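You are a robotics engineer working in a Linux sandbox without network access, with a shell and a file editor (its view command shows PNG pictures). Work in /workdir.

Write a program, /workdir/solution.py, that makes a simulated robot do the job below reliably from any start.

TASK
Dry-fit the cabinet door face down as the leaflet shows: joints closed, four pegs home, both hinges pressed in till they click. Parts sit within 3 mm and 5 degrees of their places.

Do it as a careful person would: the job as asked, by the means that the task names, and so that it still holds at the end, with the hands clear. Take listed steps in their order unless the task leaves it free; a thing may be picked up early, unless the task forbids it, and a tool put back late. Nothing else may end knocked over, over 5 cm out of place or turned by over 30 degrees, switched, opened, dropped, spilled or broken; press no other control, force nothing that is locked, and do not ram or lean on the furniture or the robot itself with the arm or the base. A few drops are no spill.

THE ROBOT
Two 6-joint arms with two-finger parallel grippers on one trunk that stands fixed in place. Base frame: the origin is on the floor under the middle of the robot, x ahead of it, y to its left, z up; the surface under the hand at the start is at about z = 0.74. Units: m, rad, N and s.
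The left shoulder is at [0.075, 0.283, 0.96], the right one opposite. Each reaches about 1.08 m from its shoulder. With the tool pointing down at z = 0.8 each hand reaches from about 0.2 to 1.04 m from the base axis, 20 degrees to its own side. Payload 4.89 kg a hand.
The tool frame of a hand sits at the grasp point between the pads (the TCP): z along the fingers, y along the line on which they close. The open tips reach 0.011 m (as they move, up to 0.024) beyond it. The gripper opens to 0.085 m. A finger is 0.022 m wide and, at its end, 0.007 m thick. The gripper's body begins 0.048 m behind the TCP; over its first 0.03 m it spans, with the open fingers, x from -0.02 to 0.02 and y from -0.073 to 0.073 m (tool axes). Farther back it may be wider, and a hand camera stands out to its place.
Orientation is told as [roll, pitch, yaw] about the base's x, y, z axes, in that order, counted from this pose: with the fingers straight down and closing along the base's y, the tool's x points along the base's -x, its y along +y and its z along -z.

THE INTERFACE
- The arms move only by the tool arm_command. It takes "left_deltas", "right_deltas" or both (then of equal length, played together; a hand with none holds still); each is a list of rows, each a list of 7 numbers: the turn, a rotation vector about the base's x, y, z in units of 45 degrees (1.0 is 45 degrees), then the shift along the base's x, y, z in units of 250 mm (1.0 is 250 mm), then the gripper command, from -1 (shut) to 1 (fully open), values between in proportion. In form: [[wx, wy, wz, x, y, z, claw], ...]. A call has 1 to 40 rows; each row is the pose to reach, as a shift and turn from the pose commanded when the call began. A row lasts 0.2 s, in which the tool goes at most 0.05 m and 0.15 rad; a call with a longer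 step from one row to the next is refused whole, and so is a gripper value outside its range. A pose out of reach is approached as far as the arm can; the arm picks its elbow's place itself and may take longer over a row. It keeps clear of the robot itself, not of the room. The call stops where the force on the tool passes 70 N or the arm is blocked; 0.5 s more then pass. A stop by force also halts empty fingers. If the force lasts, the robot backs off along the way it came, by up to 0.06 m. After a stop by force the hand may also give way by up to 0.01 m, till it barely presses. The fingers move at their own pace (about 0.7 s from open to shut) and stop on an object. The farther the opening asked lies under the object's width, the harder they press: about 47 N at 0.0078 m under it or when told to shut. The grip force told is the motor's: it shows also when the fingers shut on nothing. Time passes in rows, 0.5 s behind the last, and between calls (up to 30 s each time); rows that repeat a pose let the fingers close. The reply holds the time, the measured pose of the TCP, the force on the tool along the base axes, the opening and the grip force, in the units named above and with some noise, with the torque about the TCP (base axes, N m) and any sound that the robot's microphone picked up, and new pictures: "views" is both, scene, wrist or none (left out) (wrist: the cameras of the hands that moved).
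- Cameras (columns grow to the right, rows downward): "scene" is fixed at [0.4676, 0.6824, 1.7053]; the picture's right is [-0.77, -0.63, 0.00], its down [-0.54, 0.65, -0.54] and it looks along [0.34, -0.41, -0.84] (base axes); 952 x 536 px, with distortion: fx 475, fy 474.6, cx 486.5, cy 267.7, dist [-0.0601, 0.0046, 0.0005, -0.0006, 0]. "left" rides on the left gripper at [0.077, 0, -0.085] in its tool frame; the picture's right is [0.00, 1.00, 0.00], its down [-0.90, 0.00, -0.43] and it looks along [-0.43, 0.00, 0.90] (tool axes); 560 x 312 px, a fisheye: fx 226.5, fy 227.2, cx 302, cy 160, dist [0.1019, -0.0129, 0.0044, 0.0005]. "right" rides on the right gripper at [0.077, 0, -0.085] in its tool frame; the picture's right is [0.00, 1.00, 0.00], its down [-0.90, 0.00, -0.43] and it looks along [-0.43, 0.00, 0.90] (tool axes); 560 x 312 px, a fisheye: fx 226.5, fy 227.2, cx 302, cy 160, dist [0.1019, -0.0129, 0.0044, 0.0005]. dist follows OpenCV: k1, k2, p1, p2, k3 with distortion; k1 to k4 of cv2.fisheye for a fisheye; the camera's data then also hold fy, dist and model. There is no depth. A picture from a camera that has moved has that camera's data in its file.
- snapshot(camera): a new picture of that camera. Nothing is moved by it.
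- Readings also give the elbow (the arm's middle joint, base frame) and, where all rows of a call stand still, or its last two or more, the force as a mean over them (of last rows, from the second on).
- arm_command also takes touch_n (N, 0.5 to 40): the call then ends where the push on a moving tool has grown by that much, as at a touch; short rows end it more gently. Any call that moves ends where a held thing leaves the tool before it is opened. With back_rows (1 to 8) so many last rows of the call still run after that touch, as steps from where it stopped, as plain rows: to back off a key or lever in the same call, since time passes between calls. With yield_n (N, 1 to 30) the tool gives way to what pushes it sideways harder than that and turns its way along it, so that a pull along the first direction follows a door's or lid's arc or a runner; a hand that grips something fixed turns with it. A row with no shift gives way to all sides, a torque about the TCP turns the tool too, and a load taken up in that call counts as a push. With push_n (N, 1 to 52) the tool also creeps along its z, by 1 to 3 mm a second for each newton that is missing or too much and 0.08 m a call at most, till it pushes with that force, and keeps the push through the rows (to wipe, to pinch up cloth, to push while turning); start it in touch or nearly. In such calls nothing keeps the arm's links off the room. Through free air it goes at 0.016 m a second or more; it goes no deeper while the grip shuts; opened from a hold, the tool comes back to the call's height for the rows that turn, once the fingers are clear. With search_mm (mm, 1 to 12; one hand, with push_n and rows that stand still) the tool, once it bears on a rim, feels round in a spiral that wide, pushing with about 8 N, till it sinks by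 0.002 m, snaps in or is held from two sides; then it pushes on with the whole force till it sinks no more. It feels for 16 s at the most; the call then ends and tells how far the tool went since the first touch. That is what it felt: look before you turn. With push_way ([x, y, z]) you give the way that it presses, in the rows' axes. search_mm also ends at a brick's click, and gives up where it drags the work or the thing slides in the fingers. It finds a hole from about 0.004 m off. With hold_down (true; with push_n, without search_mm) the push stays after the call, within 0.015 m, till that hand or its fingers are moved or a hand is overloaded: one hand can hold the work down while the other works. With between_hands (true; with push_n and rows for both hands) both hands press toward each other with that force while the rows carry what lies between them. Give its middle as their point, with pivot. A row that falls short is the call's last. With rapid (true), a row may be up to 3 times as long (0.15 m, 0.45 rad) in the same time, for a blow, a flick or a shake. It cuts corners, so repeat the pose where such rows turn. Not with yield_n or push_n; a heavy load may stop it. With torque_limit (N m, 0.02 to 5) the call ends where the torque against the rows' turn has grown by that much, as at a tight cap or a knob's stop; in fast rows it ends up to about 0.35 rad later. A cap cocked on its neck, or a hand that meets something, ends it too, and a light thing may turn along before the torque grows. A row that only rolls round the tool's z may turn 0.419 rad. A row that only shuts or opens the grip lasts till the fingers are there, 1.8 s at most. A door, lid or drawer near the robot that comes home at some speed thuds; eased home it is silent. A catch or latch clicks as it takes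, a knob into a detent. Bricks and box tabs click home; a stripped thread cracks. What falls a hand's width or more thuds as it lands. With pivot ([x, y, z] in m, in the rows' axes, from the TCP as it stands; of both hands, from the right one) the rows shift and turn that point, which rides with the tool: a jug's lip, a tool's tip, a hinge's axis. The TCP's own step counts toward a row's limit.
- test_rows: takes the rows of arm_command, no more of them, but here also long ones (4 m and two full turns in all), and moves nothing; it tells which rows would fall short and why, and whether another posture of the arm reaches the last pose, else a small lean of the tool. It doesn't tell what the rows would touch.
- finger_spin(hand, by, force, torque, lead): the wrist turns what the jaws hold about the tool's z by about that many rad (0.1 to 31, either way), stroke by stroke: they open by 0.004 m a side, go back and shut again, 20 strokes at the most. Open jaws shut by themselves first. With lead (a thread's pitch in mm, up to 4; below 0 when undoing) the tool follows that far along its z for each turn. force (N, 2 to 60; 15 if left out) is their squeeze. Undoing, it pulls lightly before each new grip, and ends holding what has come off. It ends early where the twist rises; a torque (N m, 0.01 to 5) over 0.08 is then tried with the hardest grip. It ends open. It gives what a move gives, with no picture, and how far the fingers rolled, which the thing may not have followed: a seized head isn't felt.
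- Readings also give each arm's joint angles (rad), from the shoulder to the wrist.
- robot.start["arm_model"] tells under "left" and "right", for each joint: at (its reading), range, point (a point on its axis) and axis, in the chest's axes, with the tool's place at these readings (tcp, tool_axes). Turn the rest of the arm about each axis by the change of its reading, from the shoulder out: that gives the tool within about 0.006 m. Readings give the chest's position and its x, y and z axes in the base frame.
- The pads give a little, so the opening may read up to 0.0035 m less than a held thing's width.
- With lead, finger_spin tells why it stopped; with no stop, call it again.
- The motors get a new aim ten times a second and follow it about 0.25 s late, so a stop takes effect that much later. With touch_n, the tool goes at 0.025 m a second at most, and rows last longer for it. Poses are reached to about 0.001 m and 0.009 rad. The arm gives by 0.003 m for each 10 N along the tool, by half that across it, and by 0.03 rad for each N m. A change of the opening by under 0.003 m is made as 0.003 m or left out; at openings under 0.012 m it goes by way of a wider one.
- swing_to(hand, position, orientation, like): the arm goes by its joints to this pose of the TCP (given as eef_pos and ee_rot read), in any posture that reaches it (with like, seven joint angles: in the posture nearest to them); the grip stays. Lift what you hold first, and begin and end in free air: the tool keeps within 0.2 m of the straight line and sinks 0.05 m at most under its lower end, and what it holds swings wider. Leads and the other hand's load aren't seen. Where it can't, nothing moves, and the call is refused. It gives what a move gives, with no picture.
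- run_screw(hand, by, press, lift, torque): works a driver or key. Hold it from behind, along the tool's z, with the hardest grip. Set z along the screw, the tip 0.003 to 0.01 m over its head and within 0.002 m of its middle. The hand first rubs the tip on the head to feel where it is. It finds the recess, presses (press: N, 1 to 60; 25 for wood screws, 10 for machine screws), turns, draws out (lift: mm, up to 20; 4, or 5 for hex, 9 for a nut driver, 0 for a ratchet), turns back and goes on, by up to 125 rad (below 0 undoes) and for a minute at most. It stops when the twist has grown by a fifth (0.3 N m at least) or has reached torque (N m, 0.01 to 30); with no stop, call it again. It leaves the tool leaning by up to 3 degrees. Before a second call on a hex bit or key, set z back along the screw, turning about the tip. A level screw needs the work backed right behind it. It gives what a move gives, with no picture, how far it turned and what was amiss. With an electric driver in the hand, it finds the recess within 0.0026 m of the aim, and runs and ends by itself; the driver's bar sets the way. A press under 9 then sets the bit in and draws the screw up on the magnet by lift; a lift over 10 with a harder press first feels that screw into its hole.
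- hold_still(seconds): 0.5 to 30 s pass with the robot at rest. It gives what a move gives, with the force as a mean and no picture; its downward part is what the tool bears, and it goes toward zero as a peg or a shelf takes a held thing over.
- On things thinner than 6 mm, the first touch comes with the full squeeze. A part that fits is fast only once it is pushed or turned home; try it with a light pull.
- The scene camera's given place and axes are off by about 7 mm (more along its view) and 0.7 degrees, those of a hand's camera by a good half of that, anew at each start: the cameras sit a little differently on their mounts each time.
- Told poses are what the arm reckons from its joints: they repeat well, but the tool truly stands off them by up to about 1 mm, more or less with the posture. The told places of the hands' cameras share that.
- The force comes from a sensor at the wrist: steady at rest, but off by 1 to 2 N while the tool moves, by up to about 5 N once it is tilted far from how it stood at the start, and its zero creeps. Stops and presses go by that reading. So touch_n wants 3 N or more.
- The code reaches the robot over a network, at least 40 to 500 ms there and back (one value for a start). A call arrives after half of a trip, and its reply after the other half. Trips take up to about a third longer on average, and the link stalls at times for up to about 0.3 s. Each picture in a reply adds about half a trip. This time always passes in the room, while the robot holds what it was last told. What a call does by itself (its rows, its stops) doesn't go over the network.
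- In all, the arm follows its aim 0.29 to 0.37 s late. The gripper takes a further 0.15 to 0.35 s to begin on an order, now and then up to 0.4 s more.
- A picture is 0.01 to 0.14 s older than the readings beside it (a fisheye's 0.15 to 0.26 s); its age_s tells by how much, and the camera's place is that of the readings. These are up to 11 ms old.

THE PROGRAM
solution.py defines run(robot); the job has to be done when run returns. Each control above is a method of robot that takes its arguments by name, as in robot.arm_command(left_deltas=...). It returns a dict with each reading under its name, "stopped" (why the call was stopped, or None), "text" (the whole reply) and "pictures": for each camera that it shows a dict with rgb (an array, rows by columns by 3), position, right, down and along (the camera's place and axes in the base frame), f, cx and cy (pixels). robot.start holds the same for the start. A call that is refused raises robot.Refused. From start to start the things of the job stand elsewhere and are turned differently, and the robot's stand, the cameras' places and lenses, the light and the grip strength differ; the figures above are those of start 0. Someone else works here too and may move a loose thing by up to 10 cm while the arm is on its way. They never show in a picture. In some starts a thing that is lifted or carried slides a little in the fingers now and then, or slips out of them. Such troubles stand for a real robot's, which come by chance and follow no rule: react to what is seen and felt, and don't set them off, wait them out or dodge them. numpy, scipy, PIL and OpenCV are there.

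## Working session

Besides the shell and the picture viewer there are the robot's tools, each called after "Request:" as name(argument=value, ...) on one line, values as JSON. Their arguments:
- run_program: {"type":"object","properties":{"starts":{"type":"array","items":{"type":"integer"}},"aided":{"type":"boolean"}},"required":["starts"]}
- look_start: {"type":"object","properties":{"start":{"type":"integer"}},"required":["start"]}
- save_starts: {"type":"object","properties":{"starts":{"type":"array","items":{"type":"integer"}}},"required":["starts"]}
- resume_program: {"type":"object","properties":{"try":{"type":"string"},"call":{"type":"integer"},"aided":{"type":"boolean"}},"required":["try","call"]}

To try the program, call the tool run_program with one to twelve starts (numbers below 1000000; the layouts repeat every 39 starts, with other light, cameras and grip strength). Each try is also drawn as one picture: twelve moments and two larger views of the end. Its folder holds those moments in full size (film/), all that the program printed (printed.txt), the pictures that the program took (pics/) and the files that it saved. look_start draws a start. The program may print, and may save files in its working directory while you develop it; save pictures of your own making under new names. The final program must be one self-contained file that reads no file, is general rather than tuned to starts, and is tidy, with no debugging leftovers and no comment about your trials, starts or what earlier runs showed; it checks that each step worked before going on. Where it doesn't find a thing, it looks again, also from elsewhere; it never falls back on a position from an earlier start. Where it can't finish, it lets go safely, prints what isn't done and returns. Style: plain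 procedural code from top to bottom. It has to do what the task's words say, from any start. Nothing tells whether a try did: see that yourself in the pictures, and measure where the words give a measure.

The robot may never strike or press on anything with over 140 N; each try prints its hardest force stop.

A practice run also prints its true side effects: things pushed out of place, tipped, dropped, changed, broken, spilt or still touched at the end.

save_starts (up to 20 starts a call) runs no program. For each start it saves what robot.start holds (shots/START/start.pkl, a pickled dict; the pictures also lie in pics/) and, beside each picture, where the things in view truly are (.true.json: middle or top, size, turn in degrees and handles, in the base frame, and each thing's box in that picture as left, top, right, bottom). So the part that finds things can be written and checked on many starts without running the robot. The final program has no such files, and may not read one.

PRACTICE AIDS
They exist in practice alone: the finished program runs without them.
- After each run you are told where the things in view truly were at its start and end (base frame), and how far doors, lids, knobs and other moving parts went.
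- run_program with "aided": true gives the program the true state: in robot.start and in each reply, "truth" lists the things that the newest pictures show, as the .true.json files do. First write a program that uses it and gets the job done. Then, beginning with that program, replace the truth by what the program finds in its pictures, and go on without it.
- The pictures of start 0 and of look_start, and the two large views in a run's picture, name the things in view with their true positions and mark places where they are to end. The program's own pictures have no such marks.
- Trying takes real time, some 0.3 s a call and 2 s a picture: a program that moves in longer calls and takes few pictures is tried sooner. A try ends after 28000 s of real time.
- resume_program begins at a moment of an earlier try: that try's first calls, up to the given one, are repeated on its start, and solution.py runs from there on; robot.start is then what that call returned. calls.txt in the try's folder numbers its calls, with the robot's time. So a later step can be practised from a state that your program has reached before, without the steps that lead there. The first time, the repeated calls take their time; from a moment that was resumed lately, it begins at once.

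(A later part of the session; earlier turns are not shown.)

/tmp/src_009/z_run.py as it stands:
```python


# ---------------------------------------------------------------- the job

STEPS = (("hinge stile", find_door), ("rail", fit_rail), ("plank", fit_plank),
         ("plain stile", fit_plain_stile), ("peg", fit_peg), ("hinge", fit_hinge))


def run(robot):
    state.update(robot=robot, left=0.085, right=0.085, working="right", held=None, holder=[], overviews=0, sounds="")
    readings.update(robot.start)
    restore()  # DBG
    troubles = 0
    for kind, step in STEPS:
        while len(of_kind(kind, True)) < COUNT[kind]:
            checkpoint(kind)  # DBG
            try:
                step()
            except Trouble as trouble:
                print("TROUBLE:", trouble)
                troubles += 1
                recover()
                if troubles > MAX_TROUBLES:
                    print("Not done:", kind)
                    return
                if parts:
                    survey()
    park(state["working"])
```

```bash
cd /workdir; cat src/c_room.py src/d_motion.py
```

```text
# ---------------------------------------------------------------- reach and free room

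DOWN = np.diag([-1.0, 1, -1, 1])  # the tool's axes when it points straight down
CORNER, SHAPE = np.array([0.45, -0.7]), (400, 825)
LEVELS = TABLE + 0.0005 + np.r_[np.arange(0, 0.1, 0.004), np.arange(0.1, 0.31, 0.015)]


def backed(T, by):
    return T @ frame([0, 0, -by])


def posture(hand, tools):
    """For poses of the tool: the arm's stretch and heading, the last joint's angle, and
    points along the underside of the wrist's housing."""
    x, z = tools[..., :3, 0], tools[..., :3, 2]
    wrist = tools[..., :3, 3] - 0.242 * z
    out = wrist - [0.06, 0.42 * SIDE[hand], 0.96]
    swerve = np.arcsin(np.minimum(1, 0.134 / np.hypot(out[..., 0], out[..., 1])))
    heading = np.arctan2(out[..., 1], out[..., 0]) + SIDE[hand] * swerve
    across = np.stack([-np.sin(heading), np.cos(heading), 0 * heading], -1)
    link = unit(np.cross(z, across))
    arm = out - 0.1 * link
    stretch = np.sqrt(dot(arm, arm) - dot(arm, across) ** 2)
    roll = np.arctan2(dot(np.cross(link, x), z), -dot(x, link))
    housing = [wrist - 0.1 * link - 0.06 * Z + SIDE[hand] * s * across for s in (-0.05, 0, 0.05, 0.1, 0.15, 0.2)]
    return stretch, heading, roll, np.stack(housing, -2)


def hand_points(opening):
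    """Points on the fingers, the camera and the wrist, in the tool's frame."""
    inner, tip = opening / 2, fingertip(max(0, opening - 0.012))
    fingers = [(0.011, inner, tip), (0.011, inner + 0.008, tip), (0.011, inner + 0.012, tip - 0.018),
               (0.011, inner + 0.017, tip - 0.036), (0.019, inner + 0.032, tip - 0.044), (0.02, 0.07, -0.06)]
    points = [(s * x, t * y, z) for x, y, z in fingers for s in (-1, 0, 1) for t in (-1, 1)]
    points += [(x, y, z) for x in (0.06, 0.095) for y in (-0.025, 0, 0.025) for z in (-0.078, -0.12)]
    for radius, z in ((0.042, -0.08), (0.048, -0.13), (0.062, -0.19), (0.066, -0.25)):
        points += [(radius * np.cos(a), radius * np.sin(a), z) for a in np.arange(12) * 30 * DEG]
    return np.array(points)


def floor(points):
    """The height of the board or the table under the points."""
    x, y, _ = np.moveaxis(apply(inverse(state["place"]), points), -1, 0)
    table = np.where((x > -0.33) & (abs(y) < 0.6), TABLE, 0)
    return np.where((x > -0.3) & (x < 0.05) & (abs(y) < 0.44), BOARD, table)


def fixtures():
    """The fence, the leaflet that leans back behind it, and the pegs' holder, as posed boxes."""
    fence = (0.025, -0.156, -0.02), (0.045, 0.156, -0.005)
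    steps = [((0.064 + 0.008 * k, -0.212, -0.03), (0.27, 0.212, -0.012 + 0.0165 * k)) for k in range(17)]
    holder = (-0.0175, -0.019, -0.02), (0.0175, 0.019, HOLDER_DEPTH - 0.02)
    return ([(state["place"], fence)] + [(state["leaflet"], box) for box in steps]
            + [(T, holder) for T in state["holder"]])


def room_map(without=None, more=()):
    """For each level and cell, the distance across to the nearest thing that stands higher."""
    boxes = [(part["pose"], box) for part in parts if part is not without for box in BOXES[part["kind"]]]
    solids = [apply(T, lattice(*box, 1)) for T, box in boxes + fixtures() + list(more)]
    top = np.zeros(SHAPE, np.float32)
    for corners in sorted(solids, key=lambda c: c[:, 2].max()):
        cells = np.rint((corners[:, :2] - CORNER) / CELL).astype(np.int32)
        cv2.fillConvexPoly(top, cv2.convexHull(cells[:, ::-1].copy()), corners[:, 2].max())
    return CELL * np.array([cv2.distanceTransform(np.uint8(top < z), cv2.DIST_L2, 3) for z in LEVELS])


def clearance(room, points):
    """The least distance of each set of points from the things in the room."""
    cell = np.clip(np.rint((points[..., :2] - CORNER) / CELL).astype(int), 0, np.subtract(SHAPE, 1))
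    level = np.maximum(0, np.searchsorted(LEVELS, points[..., 2]) - 1)
    return room[level, cell[..., 0], cell[..., 1]].min(-1)


def strain(hand, tools, room, points):
    """How awkward poses of the tool are: 0 if free and easy, infinite if blocked or out of reach."""
    stretch, _, roll, housing = posture(hand, tools)
    points = np.concatenate([apply_all(tools, points), housing], -2)
    gap = clearance(room, points)
    above = ((points[..., 2] - floor(points)).min(-1) > 0.0005) & (tools[..., 2, 2] < -0.55)
    cost = (np.maximum(0, 0.014 - gap) / 0.006) ** 2 + (np.maximum(0, stretch - 0.76) / 0.035) ** 2
    return np.where((gap > 0) & above & (stretch < 0.803) & (abs(roll) < 2.85), cost, np.inf)


# ---------------------------------------------------------------- moving the arms

def tool(hand):
    return frame(readings[hand + "_eef_pos"], *readings[hand + "_ee_rot"][::-1]) @ DOWN


def force(hand):
    return np.array(readings[hand + "_contact_force"])


def miss(hand, goal):
    """How far the tool is from a pose, a turn counted on a lever of 0.1 m."""
    off = inverse(goal) @ tool(hand)
    return max(np.linalg.norm(off[:3, 3]), 0.1 * np.linalg.norm(turn_vector(off[:3, :3])))


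def between(hand, start, goal, step=0.045):
    """Poses from start to goal; the tool turns about the vertical the way that the wrist allows."""
    ends = []
    for T in (start, goal):
        lean = unit(np.cross(-Z, T[:3, 2])) * np.arccos(np.clip(-T[2, 2], -1, 1))
        x, heading = -turn(-lean) @ T[:3, 0], posture(hand, T)[1]
        ends.append(np.r_[T[:3, 3], lean[:2], heading + wrap(np.arctan2(x[1], x[0]) - heading)])
    way = ends[1] - ends[0]
    count = int(max(np.linalg.norm(way[:3]) / step, np.linalg.norm(way[3:]) / 0.13)) + 1
    return [turned(frame(s[:3], s[5]) @ DOWN, [s[3], s[4], 0]) for s in np.linspace(*ends, count + 1)[1:]]


def follow(hand, poses, **options):
    """Lead the tool through the poses. Tells whether it was stopped on the way."""
    claw = 2 * state[hand] / 0.085 - 1
    while poses:
        start = aims[hand]
        turns = [turn_vector(T[:3, :3] @ start[:3, :3].T) for T in poses[:40]]
        count = next((i for i, t in enumerate(turns) if np.linalg.norm(t) > 2.5), len(turns))
        rows = [[*t / (45 * DEG), *(T[:3, 3] - start[:3, 3]) / 0.25, claw] for t, T in zip(turns[:count], poses)]
        reply = state["robot"].arm_command(**{hand + "_deltas": rows}, **options)
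        readings.update(reply)
        state["sounds"] += str(reply.get("heard", ""))
        aims[hand] = tool(hand) if reply["stopped"] else poses[count - 1]
        trace(hand, reply, len(rows), options)  # DBG
        if reply["stopped"]:
            return True
        poses = poses[count:]
    return False


def move(hand, goal, step=0.045, **options):
    return follow(hand, between(hand, aims[hand], goal, step), **options)


def nudge(hand, shift, step=0.045, **options):
    return move(hand, shifted(aims[hand], shift), step, **options)


def line_up(hand, goal, point):
    """Correct the tool's pose till a point that it holds (tool axes) is where it would be at goal."""
    for _ in range(3):
        twist = turn_vector(goal[:3, :3] @ tool(hand)[:3, :3].T)
        twist *= abs(twist) > 0.0055  # the wrist turns in steps of half a degree
        off = apply(goal, point) - apply(turned(tool(hand), twist), point)
        log("line up", (off * 1000).round(1), (twist * 1000).round())  # DBG
        if twist.any() or np.linalg.norm(off) > 0.0004:
            move(hand, shifted(turned(aims[hand], twist), 0.7 * off))
        else:
            break


def grip(hand, opening):
    state[hand] = opening
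    follow(hand, [aims[hand]] * 2)


def sweep(hand, stops):
    """Go through free air by way of some poses, and come to rest at the last."""
    poses = [T for a, b in zip([aims[hand]] + stops, stops) if not np.allclose(a, b) for T in between(hand, a, b)]
    if follow(hand, poses + [stops[-1]] * 2):
        raise Trouble("the %s hand was stopped on its way" % hand)
    if miss(hand, stops[-1]) > 0.0015:
        aims[hand] = tool(hand)
        move(hand, stops[-1])
    if miss(hand, stops[-1]) > 0.004:
        aims[hand] = tool(hand)
        raise Trouble("the %s hand did not get where it was sent" % hand)


def fly(hand, goal):
    """Rise above everything on the table and go straight to a pose up there."""
    sweep(hand, [shifted(aims[hand], max(0, 0.98 - aims[hand][2, 3]) * Z), goal])


def park(hand):
    fly(hand, frame([0.52, 0.55 * SIDE[hand], 1.06]) @ DOWN)


def use(hand):
    """Get the other hand out of the way."""
    if state["working"] not in (hand, None):
        park(state["working"])
    state["working"] = hand


def travel(hand, goal, load=None):
    """Bring the tool to a pose in free air by the lowest way that keeps clear of everything."""
    use(hand)
    start, room = aims[hand], room_map(load)
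    points = hand_points(max(state[hand], readings[hand + "_width"]))
    if load:
        points = np.vstack([points, apply(inverse(load["grasp"]), body(load["kind"]))])
    routes = []
    for lift in (0, 0.02, 0.045, 0.08, 0.14):
        for pull in (0, 0.07, 0.16):
            height = min(max(start[2, 3], goal[2, 3]), 0.86) + lift
            ups = [shifted(T, max(0, height - T[2, 3]) * Z) for T in (start, goal)]
            stops = [start, ups[0], shifted(ups[0], -pull * X), shifted(ups[1], -pull * X), ups[1], goal]
            legs = [(a, b) for a, b in zip(stops, stops[1:]) if not np.allclose(a, b)] or [(goal, goal)]
            path = np.array([start] + [T for a, b in legs for T in between(hand, a, b, 0.015)])
            stretch, _, roll, housing = posture(hand, path)
            swept = np.concatenate([apply_all(path, points), housing], -2)
            across = swept[path[:, 2, 3] > height - 0.001] - 0.008 * Z
            gap = clearance(room, across).min() if across[..., 2].min() > BOARD else 0
            cost = 200 * max(0, 0.015 - gap) + 2 * (clearance(room, swept).min() <= 0) + 3 * lift + pull
            routes.append((cost + 100 * max(0, stretch.max() - 0.805) + 5 * (abs(roll).max() > 3), stops[1:]))
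        if min(cost for cost, _ in routes) < 3 * lift + 0.1:
            break
    cost, stops = min(routes, key=lambda route: route[0])
    if cost > 0.7: log("awkward travel", hand, start[:3, 3], goal[:3, 3], round(cost, 2))  # DBG
    sweep(hand, stops)


def picture(hand):
    shot = state["robot"].snapshot(camera=hand)["pictures"][hand]
    keep(hand, shot)  # DBG
    return make_view(hand, shot, tool(hand), readings[hand + "_width"])
```

```bash
cd /workdir; cat src/e_plan.py
```

```text
# ---------------------------------------------------------------- choosing grasps and ways

GIRTH = dict.fromkeys(WOOD, (0.05, 0, 0)) | {"hinge": (0.0125, 0.018, 0), "peg": (0.008, 0.008, 0.04)}
HALF_TURN, QUARTER_TURN = frame(yaw=np.pi), frame(yaw=np.pi / 2)


def width(kind, grasp):
    """How much of a part lies between the pads."""
    return abs(grasp[:3, 1]) @ GIRTH[kind]


def opening_for(kind, grasp):
    return width(kind, grasp) + 0.013


def pinch(opening, x, lowest, pitch, roll=0):
    """The tool, closing along y, with its fingertips at x and their lower corner at a height."""
    pitch, roll = pitch * DEG, roll * DEG
    T = frame([x, 0, lowest + 0.011 * abs(np.sin(pitch))], 0, pitch, roll) @ DOWN
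    return backed(T, fingertip(opening))


def make_grasps(kind):
    """The poses of the tool on a part of this kind, and what speaks against each."""
    lying = inverse(REST[kind][0])
    if kind in WOOD:
        depths = ((0.0098, 0), (0.0075, 0.7)) if kind == "plank" else ((0.015, 0), (0.012, 0.5))
        options = [(QUARTER_TURN @ pinch(0.05, x, -depth, pitch), cost + abs(x) * 30 + abs(pitch) / 30)
                   for x in (0, -0.02, 0.02, -0.04, 0.04) for pitch in (0, -20, 20) for depth, cost in depths]
    elif kind == "hinge":
        options = [(lying @ pinch(0.018, -0.003 - 0.00027 * pitch, lowest, pitch), abs(pitch) / 100)
                   for pitch, lowest in ((-52, 0.003), (-20, 0.006), (0, 0.007), (15, 0.007), (30, 0.006))]
        options += [(lying @ pinch(0.018, -0.005, 0.0105, pitch, roll), 0.4 + abs(roll) / 6)
                    for pitch in (0, -12) for roll in (0, -10, 10, -20, 20)]
        options += [(pinch(0.018, 0.004 - 0.012 * np.sin(pitch * DEG), -0.02, pitch), cost)
                    for pitch, cost in ((-25, 0), (-33, 0.4), (-40, 1), (25, 0.3))]
    else:
        options = [(pinch(0.008, -0.009 * np.sin(pitch * DEG), 0.005, pitch), (pitch / 25) ** 2)
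                   for pitch in (0, -10, -20, -28, -35, -42)]
        options += [(lying @ pinch(0.008, -0.007, 0.001, -45), 3.5)]
        options += [(lying @ pinch(0.008, x, 0.001, pitch), 20 * abs(x) + abs(pitch) / 15)
                    for x in (0, -0.012, -0.022) for pitch in (0, -15, 15)]
        options += [(lying @ QUARTER_TURN @ pinch(0.04, x, 0.001, pitch), 2 + 100 * abs(x))
                    for x, pitch in ((0, 0), (0.008, 0), (-0.008, 0), (0.009, -20))]
    options += [(T @ HALF_TURN, cost) for T, cost in options]
    return np.array([T for T, _ in options]), np.array([cost for _, cost in options])


GRASPS = {kind: make_grasps(kind) for kind in COUNT}


def likes(kind, pose):
    """The poses in which a part looks and fits the same as in this one."""
    if kind == "peg" and lean_of(pose) > 1:
        return [pose, pose @ frame(roll=np.pi)]
    count = {"plank": 2, "peg": 24}.get(kind, 1)
    return [pose @ frame(yaw=2 * np.pi * k / count) for k in range(count)]


def grasp_costs(kind, poses, room):
    """The cost of taking or leaving a part, for each of its poses, each hand and each grasp."""
    grasps, costs = GRASPS[kind]
    tools = np.array(poses)[:, None] @ grasps
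    points = np.array([hand_points(opening_for(kind, grasp)) for grasp in grasps])
    stages = (tools, backed(tools, 0.03), backed(tools, 0.09), shifted(tools, 0.04 * Z))
    return costs + np.stack([np.max([strain(hand, T, room, points) for T in stages], axis=0)
                             + 0.3 * posture(hand, tools)[0] for hand in SIDE], axis=1)


def free_spots(kind, room):
    """Poses in which a part would lie level and clear of the rest, and the cost of each."""
    spots = lattice((-0.28, -0.56, 0), (0.02, 0.56, 0), 0.017)[::2]
    spots = apply(state["place"], spots)
    spots[:, 2] = floor(spots)
    turns = np.array([frame(yaw=a * DEG) @ rest for a in range(0, 360, 30) for rest in REST[kind]])
    poses = np.array([frame(spot) for spot in spots])[:, None] @ turns
    points = apply_all(poses, body(kind))
    level = np.all([floor(points + by) == spots[:, 2, None, None]
                    for by in lattice((-0.004, -0.004, 0), (0.004, 0.004, 0), 1)[::2]], axis=(0, -1))
    gap = clearance(room, points)
    usable = np.argwhere(level & (gap > 0.016))
    chosen = tuple(np.random.default_rng(0).permutation(usable)[:500].T)
    return poses[chosen], (np.maximum(0, 0.04 - gap[chosen]) / 0.02) ** 2


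def plan(part, targets, extra=0, relays=True):
    """The cheapest way to bring a part to one of the targets, directly or with stops on free
    spots. Gives the cost, and of the first leg the hand, the grasp, where the part is taken,
    where it is left, and whether that is the target."""
    kind, room = part["kind"], room_map(part)
    sources = likes(kind, part["pose"])
    taking = grasp_costs(kind, sources, room)
    distance = np.linalg.norm(np.array(targets)[:, :3, 3] - part["pose"][:3, 3], axis=1)
    leaving = grasp_costs(kind, targets, room) + (extra + distance)[:, None, None]
    ends = list(targets)
    if relays and (taking.min(0) + leaving.min(0)).min() > 3:
        spots, cost = free_spots(kind, room)
        stopping = grasp_costs(kind, spots, room)
        onward = (stopping + leaving.min(0)).min((1, 2)) + cost + 1.5
        twice = (stopping + (stopping + onward[:, None, None]).min(0)).min((1, 2)) + cost + 1.5
        leaving = np.vstack([leaving, stopping + np.minimum(onward, twice)[:, None, None]])
        ends += list(spots)
    total = taking.min(0) + leaving.min(0)
    h, g = np.unravel_index(total.argmin(), total.shape)
    end = leaving[:, h, g].argmin()
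    return {"cost": total[h, g], "hand": list(SIDE)[h], "grasp": GRASPS[kind][0][g],
            "from": sources[taking[:, h, g].argmin()], "to": ends[end], "last": end < len(targets)}
```

```bash
cd /workdir; cat src/f_find.py src/g_handle.py
```

```text
# ---------------------------------------------------------------- looking for the parts

AREA = (0.53, -0.62), (1.17, 0.86)
ENOUGH = {"hinge stile": 0.6, "plain stile": 0.7, "rail": 0.7, "plank": 0.8, "hinge": 0.6, "peg": 0.6}


def of_kind(kind, placed):
    return [part for part in parts if part["kind"] == kind and part["placed"] == placed]


def overview():
    """Pictures of the whole table, each time from a little elsewhere."""
    swing = (0, 1, -1)[state["overviews"] % 3]
    state["overviews"] += 1
    views = []
    for hand, lanes in (("left", (0.66, 0.43, 0.19)), ("right", (-0.06, -0.25, -0.44))):
        use(hand)
        state[hand] = 0.085
        for x, y in [(0.66, y) for y in lanes] + [(0.82, y) for y in lanes[::-1]]:
            fly(hand, frame([x, y + 0.04 * swing, 1.02], 20 * DEG * swing, -5 * DEG * (x > 0.7)) @ DOWN)
            views.append(picture(hand))
    return views


def view_of(hand, point, yaw=0, distance=0.2):
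    """A picture of a point from above, or from as nearly above as the hand can get."""
    inward = unit(([0.06, 0.42 * SIDE[hand], 0] - point) * [1, 1, 0])
    poses, costs = [], []
    for pitch in (0, -10, -20, -30):
        for pull in np.arange(0, 0.3, 0.02):
            T = frame(point + pull * inward, yaw * DEG, pitch * DEG) @ DOWN
            poses.append(T @ frame(distance * np.array([0.43, 0, -0.9]) - [0.077, 0, -0.085]))
            costs.append(pull / 0.03 - pitch / 20)
    state[hand] = 0.085
    costs += strain(hand, np.array(poses), room_map(), hand_points(0.085))
    travel(hand, poses[costs.argmin()])
    return picture(hand)


def find_leaflet(views):
    """Where the sheet stands behind the fence, by its white margins."""
    y, up = np.meshgrid(np.arange(-0.12, 0.12, CELL), np.linspace(0.006, 0.06, 7))
    score = 0
    for view in views:
        for side in (-1, 1):
            white = []
            for out in (0.205, 0.215):
                pixels = project(view, apply(state["place"], np.dstack([0.069 + up / 2, y + side * out, up - 0.028])))
                rgb = sample(view["image"], pixels) + 8
                white.append(np.where(sample(view["room"], pixels) > 3, rgb[..., 2] / rgb[..., 0], np.nan))
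            score = score + np.nan_to_num(np.clip(white[0] - white[1], -0.15, 0.15)).sum(0)
    return state["place"] @ frame(y[0, np.convolve(score, np.ones(5), "same").argmax()] * Y)


def find_door():
    """Find the hinge stile at the fence, and set both hand cameras right by it."""
    views = overview()
    places = spot(["hinge stile"], views, *AREA)["hinge stile"]
    if not len(places):
        raise Trouble("the hinge stile is not to be seen")
    x, y, yaw = places[0]
    state["place"] = frame([x, y, BOARD + 0.019], wrap(2 * yaw) / 2)
    state["leaflet"] = find_leaflet(views)
    for hand in ("right", "left"):
        own = [view_of(hand, state["place"][:3, 3], yaw, distance)
               for yaw, distance in ((70, 0.26), (0, 0.26), (0, 0.18), (-70, 0.26))]
        own.append(view_of(hand, state["place"][:3, 3], -120 * SIDE[hand], 0.26))
        own += [view for view in views if view["hand"] == hand]
        stile = {"kind": "hinge stile", "pose": state["place"], "placed": True}
        told = mounts[hand]
        fit([stile], own, (12, 8, 8, 5, 5, 3, 2, 1.5), give=1e-5, calibrate=True)
        fit([stile, {"kind": "pads", "pose": np.eye(4)}], own, give=1e-5, calibrate=True)
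        log("calibrated", hand, stile["pose"][:3, 3], agreement(stile, own), (inverse(told) @ mounts[hand])[:3, 3])  # DBG
        if agreement(stile, own)[0] < ENOUGH["hinge stile"]:
            mounts[hand] = told
            raise Trouble("the hinge stile is not to be seen clearly")
    state["place"] = stile["pose"]
    state["leaflet"] = find_leaflet(views)
    log("leaflet", offset_mm(state["place"], state["leaflet"]))  # DBG
    parts.append(dict(stile, home=True, place=np.eye(4)))
    survey(views)


def taken(kind, points):
    """Whether points of a part of this kind would lie in one that is known, or on the leaflet."""
    x, y, _ = apply(inverse(state["leaflet"]), np.mean(points, axis=0))
    rivals = [part for part in parts if part["kind"] == kind or (part["kind"] in WOOD and kind != "hinge")]
    return (x > 0.055 and abs(y) < 0.215) or any(inside(part, points, 0.001).mean() > 0.15 for part in rivals)


def identify(views):
    """Find all parts that are not yet placed."""
    parts[:] = [part for part in parts if part["placed"]]
    wanted = [kind for kind in COUNT if len(of_kind(kind, True)) < COUNT[kind]]
    shapes = {"hinge": ["hinge", "standing hinge"], "peg": ["peg", "lying peg"]}
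    places = spot([shape for kind in wanted if kind != "peg" for shape in shapes.get(kind, [kind])], views, *AREA)
    if "peg" in wanted:
        places |= spot(["lying peg"], views, *AREA, BOARD + 0.006)
        places["peg"] = [(*T[:2, 3], 0) for T in state["holder"]]
        places["peg"] += list(spot_pegs(views, *apply(state["place"], [(-0.29, -0.6, 0), (0.04, 0.6, 0)])[:, :2]))
    for kind in wanted:
        missing, found = COUNT[kind] - len(of_kind(kind, True)), []
        for shape in shapes.get(kind, [kind]):
            height = BOARD + (0.023 if shape == "lying peg" else 0.01)
            free = [place for place in places[shape] if not taken(kind, [(*place[:2], height)])]
            found += [recognise(kind, guesses(shape, *place), views)
                      for place in free[:50 if shape == "peg" else missing + 3]]
        found.sort(key=lambda part: 0.15 * doubts(part) - part["score"])
        log("candidates", kind, [round(part["score"], 2) for part in found[:7]])  # DBG
        for part in found:
            if part["score"] > ENOUGH[kind] and len(of_kind(kind, False)) < missing:
                if not taken(kind, apply(part["pose"], body(kind) * 0.6)):
                    if kind == "rail" and groove_evidence(part, views) < 0:
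                        part["pose"] = part["pose"] @ HALF_TURN
                    parts.append(part)
                    log("found", describe(part))  # DBG


def doubts(part):
    """How often a close look has not shown such a part at this place."""
    return sum(kind == part["kind"] and np.linalg.norm(at - part["pose"][:3, 3]) < 0.015 for kind, at in state["missed"])


def survey(views=()):
    """Find the loose parts afresh, looking again from elsewhere while any is missing."""
    views = list(views) or overview()
    for looks_left in (2, 1, 0):
        identify(views)
        if len(parts) == sum(COUNT.values()) or not looks_left:
            break
        views = overview() + views[:12]
    holes = [frame(peg["pose"][:3, 3], yaw_of(state["place"])) for peg in of_kind("peg", False)
             if peg["sunk"] and peg["score"] > 0.72]
    state["holder"] = max(holes, state["holder"], key=len)


def confirm(part, views):
    """Measure a loose part anew in close views. Tells whether it lay as it was thought to."""
    kind, before = part["kind"], part["pose"]
    found = recognise(kind, [before], views)
    if found["score"] < ENOUGH[kind] + 0.12:
        shifts = lattice((-0.008, -0.008, 0), (0.008, 0.008, 0), 0.009)[::2] * (2 if kind in WOOD else 0.7)
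        found = recognise(kind, [before] + [shifted(before, by) for by in shifts], views)
    log("confirm", kind, round(found["score"], 2), describe(found), "moved", offset_mm(before, found.get("pose", before)))  # DBG
    if found["score"] < ENOUGH[kind]:
        state["missed"].append((kind, before[:3, 3]))
        raise Trouble("a %s is not where it was" % kind)
    part["pose"] = found["pose"]
    if kind == "rail": log("groove", groove_evidence(part, views))  # DBG
    if kind == "rail" and groove_evidence(part, views) < -0.05:
        part["pose"] = part["pose"] @ HALF_TURN
    return np.linalg.norm(apply(part["pose"], body(kind)) - apply(before, body(kind)), axis=1).max() < 0.008


def remeasure(part, views):
    """Measure a part of the door anew in close views."""
    before, best = part["pose"], (0, part["pose"])
    for reaches in ((4, 3, 2, 1.5), (10, 6, 4, 2, 1.5), (18, 12, 8, 5, 3, 2, 1.5)):
        part["pose"] = before
        fit([part], views, reaches, give=1e-5)
        share, count = agreement(part, views)
        log("remeasure", part["kind"], round(share, 2), count, "moved", offset_mm(before, part["pose"]))  # DBG
        if share > best[0] + 0.03 and count > 20:
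            best = share, part["pose"]
        if best[0] > 0.88:
            break
    part["pose"] = best[1] if best[0] > 0.6 else before
    if best[0] <= 0.6:
        raise Trouble("the %s is not where it was" % part["kind"])


# ---------------------------------------------------------------- taking and leaving parts

ZONE = (-0.275, -0.16, -0.03), (0.03, 0.16, 0.03)  # what the assembly needs, from the door's place


def check_hold(hand, part):
    if abs(readings[hand + "_width"] - width(part["kind"], part["grasp"])) > 0.0035:
        raise Trouble("the %s hand does not hold the %s" % (hand, part["kind"]))


def close_on(hand, part, grasp):
    """Come down on a part that has just been measured, and grip it."""
    goal = part["pose"] @ grasp
    state[hand] = opening_for(part["kind"], grasp)
    if miss(hand, backed(goal, 0.09)) > 0.012:
        travel(hand, backed(goal, 0.07))
    move(hand, backed(goal, 0.028), 0.03)
    if move(hand, goal, 0.004, touch_n=7):
        raise Trouble("a finger met something beside the %s" % part["kind"])
    grip(hand, 0)
    off = inverse(goal) @ tool(hand)  # the jaws set the part right only across their pads
    part["grasp"] = grasp @ frame(off[:3, 3] * [1, 0, 1], 0, turn_vector(off[:3, :3])[1])
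    check_hold(hand, part)


def take(part, leg):
    """Look at a part closely and lift it, unless it lies otherwise than was planned for."""
    hand, part["pose"] = leg["hand"], leg["from"]
    log("take", describe(part), hand, "cost", round(leg["cost"], 1), "tool", describe_tool(leg["from"] @ leg["grasp"]), "->", describe_tool(leg["to"] @ leg["grasp"]), leg["last"])  # DBG
    state[hand] = opening_for(part["kind"], leg["grasp"])
    above, room, views = backed(part["pose"] @ leg["grasp"], 0.09), room_map(), []
    sides = np.array([[above @ frame(side * by * Y) for by in (0.125, 0.1, 0.075, 0.05)] for side in (-1, 1)])
    costs = strain(hand, sides, room, hand_points(state[hand])) + [0, 0.5, 1.5, 3]
    for side in costs.min(1).argsort()[:1 if part["kind"] in WOOD else 2]:
        if np.isfinite(costs[side].min()):
            travel(hand, sides[side, costs[side].argmin()])
            views.append(picture(hand))
    travel(hand, above)
    views.append(picture(hand))
    if not confirm(part, views):
        return False
    close_on(hand, part, leg["grasp"])
    state["held"] = part
    nudge(hand, 0.03 * Z, 0.015)
    check_hold(hand, part)
    return True


def let_go(hand):
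    if miss(hand, aims[hand]) > 0.0015:  # stop pressing first
        move(hand, tool(hand), 0.01)
    grip(hand, min(0.085, readings[hand + "_width"] + 0.011))
    state["held"] = None
    move(hand, backed(aims[hand], 0.07), 0.025)


def lower(hand, part, pose):
    """Carry a part over a pose and ease it down. Tells whether it got there."""
    goal = pose @ part["grasp"]
    travel(hand, shifted(goal, 0.025 * Z), part)
    if part["kind"] not in WOOD: picture(hand)  # DBG
    check_hold(hand, part)
    move(hand, goal, 0.003, touch_n=5)
    check_hold(hand, part)
    return tool(hand)[2, 3] < goal[2, 3] + (0.014 if part["kind"] == "hinge" else 0.008)


def bring(part, targets, extra=0, but_last=False):
    """Bring a part to one of the targets; with but_last, give the last leg instead of going it."""
    for other in list(parts):
        higher = middle(other)[2] > middle(part)[2] + 0.001
        if higher and not other["placed"] and inside(part, apply(other["pose"], body(other["kind"])), 0.004).any():
            put_aside(other)
    for _ in range(6):
        leg = plan(part, targets, extra)
        if not np.isfinite(leg["cost"]):
            raise Trouble("there is no way to move the %s" % part["kind"])
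        if leg["last"] and but_last:
            return leg
        if take(part, leg):
            if not lower(leg["hand"], part, leg["to"]):
                raise Trouble("something lies where the %s is to go" % part["kind"])
            part["pose"] = leg["to"]
            let_go(leg["hand"])
            if leg["last"]:
                return leg
    raise Trouble("the %s does not get to its place" % part["kind"])


def middle(part):
    return apply(part["pose"], body(part["kind"])).mean(0)


def put_aside(part):
    spots, costs = free_spots(part["kind"], room_map(part, [(state["place"], ZONE)]))
    if not len(spots):
        raise Trouble("there is no room to put the %s aside" % part["kind"])
    bring(part, spots, costs)


def clear(box, but):
    """Put aside what lies in a box, the part that is easiest to get at first."""
    while lying_in(box, but):
        put_aside(min(lying_in(box, but), key=awkwardness))


def awkwardness(part):
    return grasp_costs(part["kind"], [part["pose"]], room_map(part)).min()


def lying_in(box, but):
    """The loose parts, but for one, that reach into a box given from the door's place."""
    def reaches_in(part):
        q = apply(inverse(state["place"]) @ part["pose"], body(part["kind"]))
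        return ((q > box[0]) & (q < box[1])).all(1).any()
    return [part for part in parts if part is not but and not part["placed"] and reaches_in(part)]


def recover():
    """Put back what a hand still holds, and get the hand free."""
    hand, part = state["working"], state["held"]
    if part and readings[hand + "_width"] > 0.004:
        try:
            nudge(hand, 0.02 * Z, 0.015)
            lower(hand, part, part["pose"])
        except Trouble:
            nudge(hand, -0.15 * Z, 0.004, touch_n=5)
    if hand:
        let_go(hand)
```

```bash
cd /workdir; cat src/h_steps.py src/z_run.py
```

```text
# ---------------------------------------------------------------- the frame and the planks

RAIL_X, RAIL_Y, PLAIN_X = -0.101, 0.125, -0.202  # places in the door, from the hinge stile
PLANK_Z = -0.0004


def give_up(what):
    print("Not done:", what)


def hinge_stile():
    return of_kind("hinge stile", True)[0]


def door():
    return hinge_stile()["pose"]


def door_views(hand, points, distance=0.2):
    return [view_of(hand, apply(door(), [x, y, 0]), distance=distance) for x, y in points]


def along_door(T, by):
    return shifted(T, state["place"][:3, :3] @ by)


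def ahead(hand, goal):
    """How far the tool still has to go towards the fence to be at a pose."""
    return (goal[:3, 3] - tool(hand)[:3, 3]) @ state["place"][:3, 0]


def loose(kind):
    if not of_kind(kind, False):
        raise Trouble("no %s is to be seen" % kind)
    return of_kind(kind, False)


def handier(pose):
    """The hand that reaches a pose of the tool more easily."""
    return min(SIDE, key=lambda hand: posture(hand, pose)[0] - 0.04 * (hand == state["working"]))


def dip(hand, pose, opening):
    """Bring empty fingers down to a pose beside a part."""
    state[hand] = opening
    travel(hand, shifted(pose, 0.03 * Z))
    if move(hand, pose, 0.004, touch_n=7):
        raise Trouble("a finger met something beside the door")


def free_end(rail):
    return apply(rail["pose"], [0, 0.09 * np.sign(rail["place"][1, 3]), 0])


def mouth():
    """The door's frame as the free ends of the two rails give it."""
    rails = of_kind("rail", True)
    yaw = np.mean([yaw_of(rail["pose"] @ inverse(rail["place"])) for rail in rails])
    return frame(np.mean([free_end(rail) for rail in rails], axis=0), yaw) @ frame([0.09 - RAIL_X, 0, 0])


def square_rails(hand):
    """Where the rails are not parallel, swing them right by their free tenons. Tells whether they were."""
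    rails = of_kind("rail", True)
    apart = np.linalg.norm(free_end(rails[0]) - free_end(rails[1]))
    log("rail ends apart", round(apart * 1000, 1), [(apply(inverse(door()), free_end(r)) * 1000).round(1) for r in rails])  # DBG
    if abs(apart - 2 * RAIL_Y) < 0.001:
        return True
    for rail in rails:
        y = rail["place"][1, 3]
        if abs(apply(inverse(door()), free_end(rail))[1] - y) > 0.0005:
            pose = door() @ frame([RAIL_X - 0.093, y, fingertip(0.03) - 0.015]) @ DOWN
            dip(hand, pose, 0.042)
            line_up(hand, pose, np.zeros(3))
            grip(hand, 0.028)
            let_go(hand)
    return False


def upright_grasp(part, poses):
    """The hand and the upright grasp in the middle that do best for all these poses of a part."""
    costs = grasp_costs(part["kind"], poses, room_map(part))[0]
    grasps = GRASPS[part["kind"]][0]
    stretch = np.array([posture(hand, poses[-1] @ grasps)[0] for hand in SIDE])
    costs = costs + 100 * np.maximum(0, stretch - 0.77) + 20 * (abs(grasps[:, 1, 3]) > 0.001)
    h, g = np.unravel_index(costs.argmin(), costs.shape)
    return list(SIDE)[h], grasps[g]


def advance(hand, goal, step):
    """Go on towards the fence till the tool is abreast of a pose, or gets no farther."""
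    for _ in range(4):
        before = ahead(hand, goal)
        stopped = move(hand, along_door(aims[hand], [before, 0, 0]), step, touch_n=5)
        if not stopped or before - ahead(hand, goal) < 0.001 or ahead(hand, goal) < 0.0015:
            break


def slide_in(hand, part, grasp, home, entry, short):
    """Grip a part that lies behind its joint and slide it in till it is short of home by so
    much. It enters the joint at the distance entry from home."""
    close_on(hand, part, grasp)
    goal, behind = home @ part["grasp"], part["pose"] @ part["grasp"]
    front = home[:3, 3] + (0.1 if part["kind"] == "rail" else 0.025) * state["place"][:3, 0]
    lift = 0 if part["kind"] == "plank" else 0.0004
    for sideways, up in ((0, 0), (0, -0.0005), (0.0007, 0), (-0.0007, 0), (0, 0.0006), (0.0015, 0), (-0.0015, 0)):
        end = along_door(goal, [0, sideways, lift + up])
        start = along_door(end, [-entry - 0.004, 0, 0])
        nudge(hand, (start[2, 3] - aims[hand][2, 3]) * Z, 0.004)
        if move(hand, start, 0.004, touch_n=7):
            move(hand, start, 0.002, touch_n=7)
        line_up(hand, start, apply(inverse(goal), front))
        check_hold(hand, part)
        advance(hand, along_door(end, [0.01 - entry, 0, 0]), 0.0008)
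        log("slid", part["kind"], sideways, up, "in by", round((entry - ahead(hand, goal)) * 1000, 1), "F", force(hand))  # DBG
        if ahead(hand, goal) < entry - 0.007:
            part.update(pose=along_door(home, [-entry, 0, 0]), placed=True, home=False)
            if entry - short > 0.03:
                advance(hand, along_door(end, [-short, 0, 0]), 0.003)
            elif short <= 0:
                advance(hand, along_door(end, [-short, 0, 0]), 0.001)
            part["pose"] = along_door(home, [-ahead(hand, goal), 0, 0])
            log("slid on, left", round(ahead(hand, goal) * 1000, 1), "F", force(hand))  # DBG
            return let_go(hand)
        move(hand, along_door(aims[hand], [ahead(hand, start), 0, 0]), 0.003)
    move(hand, behind, 0.004, touch_n=6)
    raise Trouble("the %s does not enter its joint" % part["kind"])


def astray(part):
    """How far the two ends of a wooden part are from their places, in the door's axes."""
    ends = [(0, s * WOOD[part["kind"]][0], 0) for s in (-1, 1)]
    return apply(inverse(state["place"]) @ part["pose"], ends) - apply(part["place"], ends)


def push(part, firmly):
    """Push a part that has entered its joint home with the flanks of the fingers."""
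    opening, rear = (0.012, 0.104) if part["kind"] == "rail" else (0.085, 0.025)
    home = state["place"] @ frame(astray(part)[:, 1].mean() * Y) @ part["place"]
    behind = frame([-rear - 0.011, 0, fingertip(opening) - 0.011]) @ DOWN
    now, goal = (frame(T[:3, 3], yaw_of(state["place"])) @ behind for T in (part["pose"], home))
    hand = handier(goal)
    dip(hand, along_door(now, [-0.006, 0, 0]), opening)
    if not move(hand, along_door(goal, [-0.003, 0, 0]), 0.002, touch_n=firmly):
        move(hand, along_door(goal, [0.004, 0, 0]), 0.0005, touch_n=firmly)
    log("pushed", part["kind"], "left", offset_mm(goal, tool(hand)), "F", force(hand))  # DBG
    part["pose"] = along_door(home, [-max(0, ahead(hand, goal)), 0, 0])
    back = along_door(aims[hand], [-0.005, 0, 0])
    follow(hand, [back, back, shifted(back, 0.025 * Z), shifted(back, 0.05 * Z)])


def close_joint(part):
    """Look whether a wooden part is home, and push it on while it is not."""
    x, y = part["place"][:2, 3]
    points = [(x - 0.04, 0.5 * y), (-0.05, 0.9 * y)] if y else [(x + 0.02, -0.06), (x + 0.02, 0.06)]
    if not y and x < -0.12:
        points.append((-0.04, 0))
    ends = [(0, s * WOOD[part["kind"]][0], 0) for s in (-1, 1)]
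    for firmly in (5, 6.5, 8, None):
        views = door_views(state["working"], points)
        remeasure(hinge_stile(), views)
        remeasure(part, views)
        gaps = apply(part["place"], ends) - apply(inverse(door()) @ part["pose"], ends)
        log("gap", part["kind"], (gaps[:, :2].T * 1000).round(1).tolist(), "door", offset_mm(state["place"], door()))  # DBG
        if abs(gaps[:, 0]).max() < (0.0012 if firmly else 0.002):
            part["home"] = True
            return
        if firmly:
            push(part, firmly)
    raise Trouble("the joint of the %s does not close" % part["kind"])


def fit_rail():
    lanes = {side: ((-0.265, side * RAIL_Y - 0.05, -0.03), (0, side * RAIL_Y + 0.05, 0.03)) for side in (-1, 1)}
    for rail in of_kind("rail", True):
        del lanes[np.sign(rail["place"][1, 3])]
    places = {side: frame([RAIL_X, side * RAIL_Y, 0], side * 90 * DEG) for side in lanes}
    stages = {side: along_door(door() @ places[side], [-0.042, 0, 0]) for side in lanes}
    rail, side = min(((rail, side) for rail in loose("rail") for side in lanes),
                     key=lambda c: len(lying_in(lanes[c[1]], c[0])) + np.linalg.norm(middle(c[0]) - stages[c[1]][:3, 3]))
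    rail["place"] = places[side]
    clear(lanes[side], rail)
    for _ in range(3):
        bring(rail, [stages[side]])
        hand, grasp = upright_grasp(rail, [rail["pose"], door() @ rail["place"]])
        views = door_views(hand, [(-0.05, 0.11 * side), (-0.13, 0.01 * side)])
        remeasure(hinge_stile(), views)
        if confirm(rail, views):
            return slide_in(hand, rail, grasp, door() @ rail["place"], 0.028, -0.001)
    raise Trouble("the rail does not stay where it is laid")


def fit_across(kind, place, stage_x, entry, short):
    """Fit a plank between the rails or the plain stile onto them."""
    part = min(loose(kind), key=lambda part: len(lying_in(ZONE, part)) + np.linalg.norm(middle(part) - door()[:3, 3]))
    part["place"] = place
    clear(ZONE, part)
    stage = flat(door() @ frame([stage_x, 0, 0], yaw_of(place)), BOARD + WOOD[kind][2])
    for _ in range(3):
        bring(part, likes(kind, stage))
        part["pose"] = stage
        hand, grasp = upright_grasp(part, [stage, along_door(door() @ place, [-short, 0, 0])])
        for tries_left in (2, 1, 0):
            views = door_views(hand, [(-0.18, -0.07), (-0.18, 0.07)])
            for rail in of_kind("rail", True):
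                remeasure(rail, views)
            staged = confirm(part, views)
            if not staged or not tries_left or square_rails(hand):
                break
        if staged:
            slide_in(hand, part, grasp, mouth() @ place, entry, short)
            return push(part, 4)
    raise Trouble("the %s does not stay where it is laid" % kind)


def fit_plank():
    x = -0.05 * (len(of_kind("plank", True)) + 1)
    fit_across("plank", frame([x, 0, PLANK_Z]), -0.24, x - PLAIN_X, 0.018)


def fit_plain_stile():
    fit_across("plain stile", frame([PLAIN_X, 0, 0], np.pi), -0.25, 0.028, 0.016)


def straighten_door():
    """Look whether the door has crept, and push it back to the fence and, by a rail, along it."""
    stiles = [hinge_stile()] + of_kind("plain stile", True)
    for tries_left in (4, 3, 2, 1, 0):
        views = door_views(state["working"], [(-0.04, -0.07), (-0.17, 0), (-0.04, 0.07)])
        for stile in stiles:
            remeasure(stile, views)
        offs = np.vstack([astray(stile) for stile in stiles])
        off = offs[:, 1].mean()
        log("door off", (offs[:, :2].T * 1000).round(1).tolist())  # DBG
        if offs[:, 0].min() > -0.001 and abs(off) < 0.0013:
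            return
        if tries_left and abs(off) >= 0.0013:
            side = np.sign(off)
            clear(((-0.15, side * 0.19 - 0.04, -0.03), (-0.05, side * 0.19 + 0.04, 0.03)), None)
            goal = state["place"] @ frame([RAIL_X, side * 0.1565, fingertip(0) - 0.011]) @ DOWN
            hand = handier(goal)
            dip(hand, along_door(goal, [0, off + side * 0.008, 0]), 0)
            move(hand, along_door(goal, [0, -0.0004 * side * (4 - tries_left), 0]), 0.0008, touch_n=8)
            back = along_door(aims[hand], [0, side * 0.005, 0])
            follow(hand, [back, back, shifted(back, 0.025 * Z), shifted(back, 0.05 * Z)])
        elif tries_left:
            clear(((-0.28, -0.09, -0.03), (-0.2, 0.09, 0.03)), None)
            push(stiles[1], 9 - tries_left)
    if abs(offs).max() > 0.0025:
        give_up("the door is not back in its place")


# ---------------------------------------------------------------- pegs and hinges

TRIES = [(0, 0), (0, 0), (1, 0), (-1, 0), (0, 1), (0, -1), (2, 0), (-2, 0), (1, 1), (-1, -1), (1, -1), (-1, 1)]


def fetch_for(part, stile, place):
    """Measure a hole of a stile, take the part for it, and hold it over the hole."""
    kind = part["kind"]
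    for tries_left in (3, 2, 1, 0):
        leg = bring(part, likes(kind, stile["pose"] @ place), but_last=True)
        hand, seat = leg["hand"], inverse(stile["pose"]) @ leg["to"]
        x, y, _ = apply(inverse(door()) @ stile["pose"], place[:3, 3])
        remeasure(stile, door_views(hand, [(x, 0.3 * y), (x, y)], 0.18))
        if tries_left == 3 and astray(stile)[:, 0].min() < -0.0015:
            straighten_door()
        elif take(part, leg):
            part.update(stile=stile, place=seat)
            travel(hand, shifted(stile["pose"] @ seat @ part["grasp"], 0.035 * Z), part)
            return hand
    raise Trouble("the %s does not stay where it is" % kind)


def look_at_load(hand, part):
    """Measure where an upright part sits in the fingers."""
    check_hold(hand, part)
    view, pose = picture(hand), tool(hand) @ inverse(part["grasp"])
    seen = dict(part, pose=pose, sunk=0)
    fit([seen], [view], (6, 3, 2, 1.5), give=1e-5)
    share, count = agreement(seen, [view])
    by, across = (seen["pose"] - pose)[:3, 3], tool(hand)[:3, 1]
    if unit(camera(view)[:3, 3] - pose[:3, 3])[2] < 0.5:  # from so low, height and distance look alike
        by = across * (by @ across)
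    log("in hand", part["kind"], round(share, 2), count, (by @ tool(hand)[:3, :3] * 1000).round(1))  # DBG
    if share > 0.65 and count > 5:
        part["grasp"] = inverse(shifted(pose, by - across * np.clip(by @ across, -0.0004, 0.0004))) @ tool(hand)


def height_over(hand, goal):
    return tool(hand)[2, 3] - goal[2, 3]


def enter(hand, part, depth):
    """Lower a held part into its hole of this depth. Where it meets the rim, lift it and try anew."""
    home = part["stile"]["pose"] @ part["place"]
    tip = apply(inverse(home), apply(part["stile"]["pose"], part["place"][:3, 3] * [1, 1, 0]) - depth * Z)
    for x, y in TRIES:
        if not x and not y:
            look_at_load(hand, part)
        goal = along_door(home, [0.0012 * x, 0.0012 * y, 0]) @ part["grasp"]
        over = shifted(goal, (depth + 0.004) * Z)
        if not move(hand, over, 0.004, touch_n=6):
            line_up(hand, over, apply(inverse(part["grasp"]), tip))
            nudge(hand, -0.01 * Z, 0.0008, touch_n=5)
        log("entered", part["kind"], x, y, round((depth - height_over(hand, goal)) * 1000, 1), "F", force(hand))  # DBG
        press(hand, 10, lambda: height_over(hand, goal) < depth - 0.004)
        check_hold(hand, part)
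        early = height_over(hand, goal) - depth
        if early < -0.003:
            part.update(pose=home, placed=True, home=False)
            state["held"] = None
            return goal
        if early > 0.0005:  # it hangs lower in the fingers than it did
            part["grasp"] = shifted(part["grasp"], early * Z)
        move(hand, shifted(tool(hand), 0.008 * Z), 0.004)
    raise Trouble("the hole for the %s is not to be found" % part["kind"])


def press(hand, most, done):
    """Press straight down step by step, till done says so or the force is at its most."""
    for _ in range(16):
        if done() or force(hand)[2] > most:
            break
        step = np.clip(0.0005 * (most - force(hand)[2]), 0.002, 0.005)
        if nudge(hand, np.r_[0.0001 * force(hand)[:2], -step], 0.002):
            break
        log("press", tool(hand)[:3, 3], "F", force(hand), state["sounds"])  # DBG


def clicked():
    return "snap" in state["sounds"] or "click" in state["sounds"]


def seat(hand, part, goal, most):
    """Press a hinge till it clicks, or a peg till the tool is at goal, and let go."""
    if part["kind"] == "hinge":
        press(hand, most, clicked)
        part["home"] = clicked()
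    else:
        press(hand, 13, lambda: False)
        press(hand, most, lambda: height_over(hand, goal) < 0.0005)
        part["home"] = -0.002 < height_over(hand, goal) < (0.0018 if most > 13 else 0.0007)
    log(part["kind"], "at", offset_mm(goal, tool(hand)), part["home"])  # DBG
    let_go(hand)
    picture(hand)  # DBG


def press_on_top(part):
    """Press a peg or a hinge that is in its hole, but not home, with the shut fingers."""
    top = apply(part["pose"], [0, 0, 0.02] if part["kind"] == "peg" else [0.0035, 0, 0.039])
    poses, costs = [], []
    for pitch in (0, -10, -20, -30):
        for yaw in (0, -30, 30):
            corner = [0.011 * (pitch < 0), 0, fingertip(0)]
            poses.append(frame(top, yaw * DEG, pitch * DEG) @ DOWN @ frame(-np.array(corner)))
            costs.append(-pitch / 10)
    costs = [costs + strain(hand, np.array(poses), room_map(part), hand_points(0)) for hand in SIDE]
    h, best = np.unravel_index(np.argmin(costs), np.shape(costs))
    hand, goal = list(SIDE)[h], poses[best]
    state[hand] = 0
    travel(hand, shifted(goal, 0.025 * Z))
    if not move(hand, shifted(goal, -0.005 * Z), 0.0015, touch_n=5):
        parts.remove(part)
        raise Trouble("the %s is not in its hole" % part["kind"])
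    seat(hand, part, goal, 56)
    if not part["home"]:
        give_up("a %s is not home" % part["kind"])
        part["home"] = True


def fit_peg():
    holes = [(stile, frame([-0.013, y, 0.004])) for stile in [hinge_stile()] + of_kind("plain stile", True)
             for y in (-RAIL_Y, RAIL_Y)]
    stile, place = next((stile, place) for stile, place in holes if not any(
        inside(peg, apply(stile["pose"], place[:3, 3]), 0.01) for peg in of_kind("peg", True)))
    peg = min(loose("peg"), key=lambda peg: plan(peg, likes("peg", stile["pose"] @ place), relays=False)["cost"])
    hand = fetch_for(peg, stile, place)
    seat(hand, peg, enter(hand, peg, 0.016), 13)


def fit_hinge():
    taken_y = [hinge["place"][1, 3] for hinge in of_kind("hinge", True)]
    place = frame([0.0025, -taken_y[0] if taken_y else -0.07, 0.027])
    hinge = min(loose("hinge"), key=awkwardness)
    hand = fetch_for(hinge, hinge_stile(), place)
    state["sounds"] = ""
    seat(hand, hinge, enter(hand, hinge, 0.012), 56)


# ---------------------------------------------------------------- the job

FITS = {"hinge stile": find_door, "rail": fit_rail, "plank": fit_plank,
        "plain stile": fit_plain_stile, "peg": fit_peg, "hinge": fit_hinge}
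MOST_TROUBLES = 14


def fit_all(kind):
    """Fit the parts of one kind, and see that each is home before the next."""
    while True:
        checkpoint(kind)  # DBG
        for part in of_kind(kind, True):
            if not part["home"]:
                (close_joint if kind in WOOD else press_on_top)(part)
        if len(of_kind(kind, True)) == COUNT[kind]:
            return
        FITS[kind]()


def run(robot):
    readings.update(robot.start)
    aims.update({hand: tool(hand) for hand in SIDE})
    state.update(robot=robot, left=0.085, right=0.085, working="right", held=None, holder=[], missed=[], overviews=0, sounds="")
    restore()  # DBG
    steps = ["hinge stile", "rail", "plank", "plain stile", "door", "peg", "hinge", "door"]
    steps = steps[state.get("step", 0):]  # DBG
    troubles, lost = 0, False
    while steps and troubles <= MOST_TROUBLES:
        state["step"] = 8 - len(steps) + (len(steps) > 1 and steps[0] == "door" and steps[1] == "hinge")  # DBG
        try:
            if lost and parts:
                survey()
            lost = False
            if steps[0] == "door":
                straighten_door()
            else:
                fit_all(steps[0])
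            steps.pop(0)
        except (Trouble, robot.Refused) as trouble:
            print("Setback:", trouble)
            log("TROUBLE", trouble)  # DBG
            troubles, lost = troubles + 1, True
            if steps[0] in ("peg", "hinge"):
                steps.insert(0, "door")
            if troubles > MAX_TROUBLES: troubles = 99  # DBG
            try:
                recover()
            except (Trouble, robot.Refused):
                grip(state["working"], 0.085)
    try:
        park(state["working"])
    except (Trouble, robot.Refused) as trouble:
        print("Setback:", trouble)
    if steps:
        print("Not done:", ", ".join(dict.fromkeys(steps)))
```

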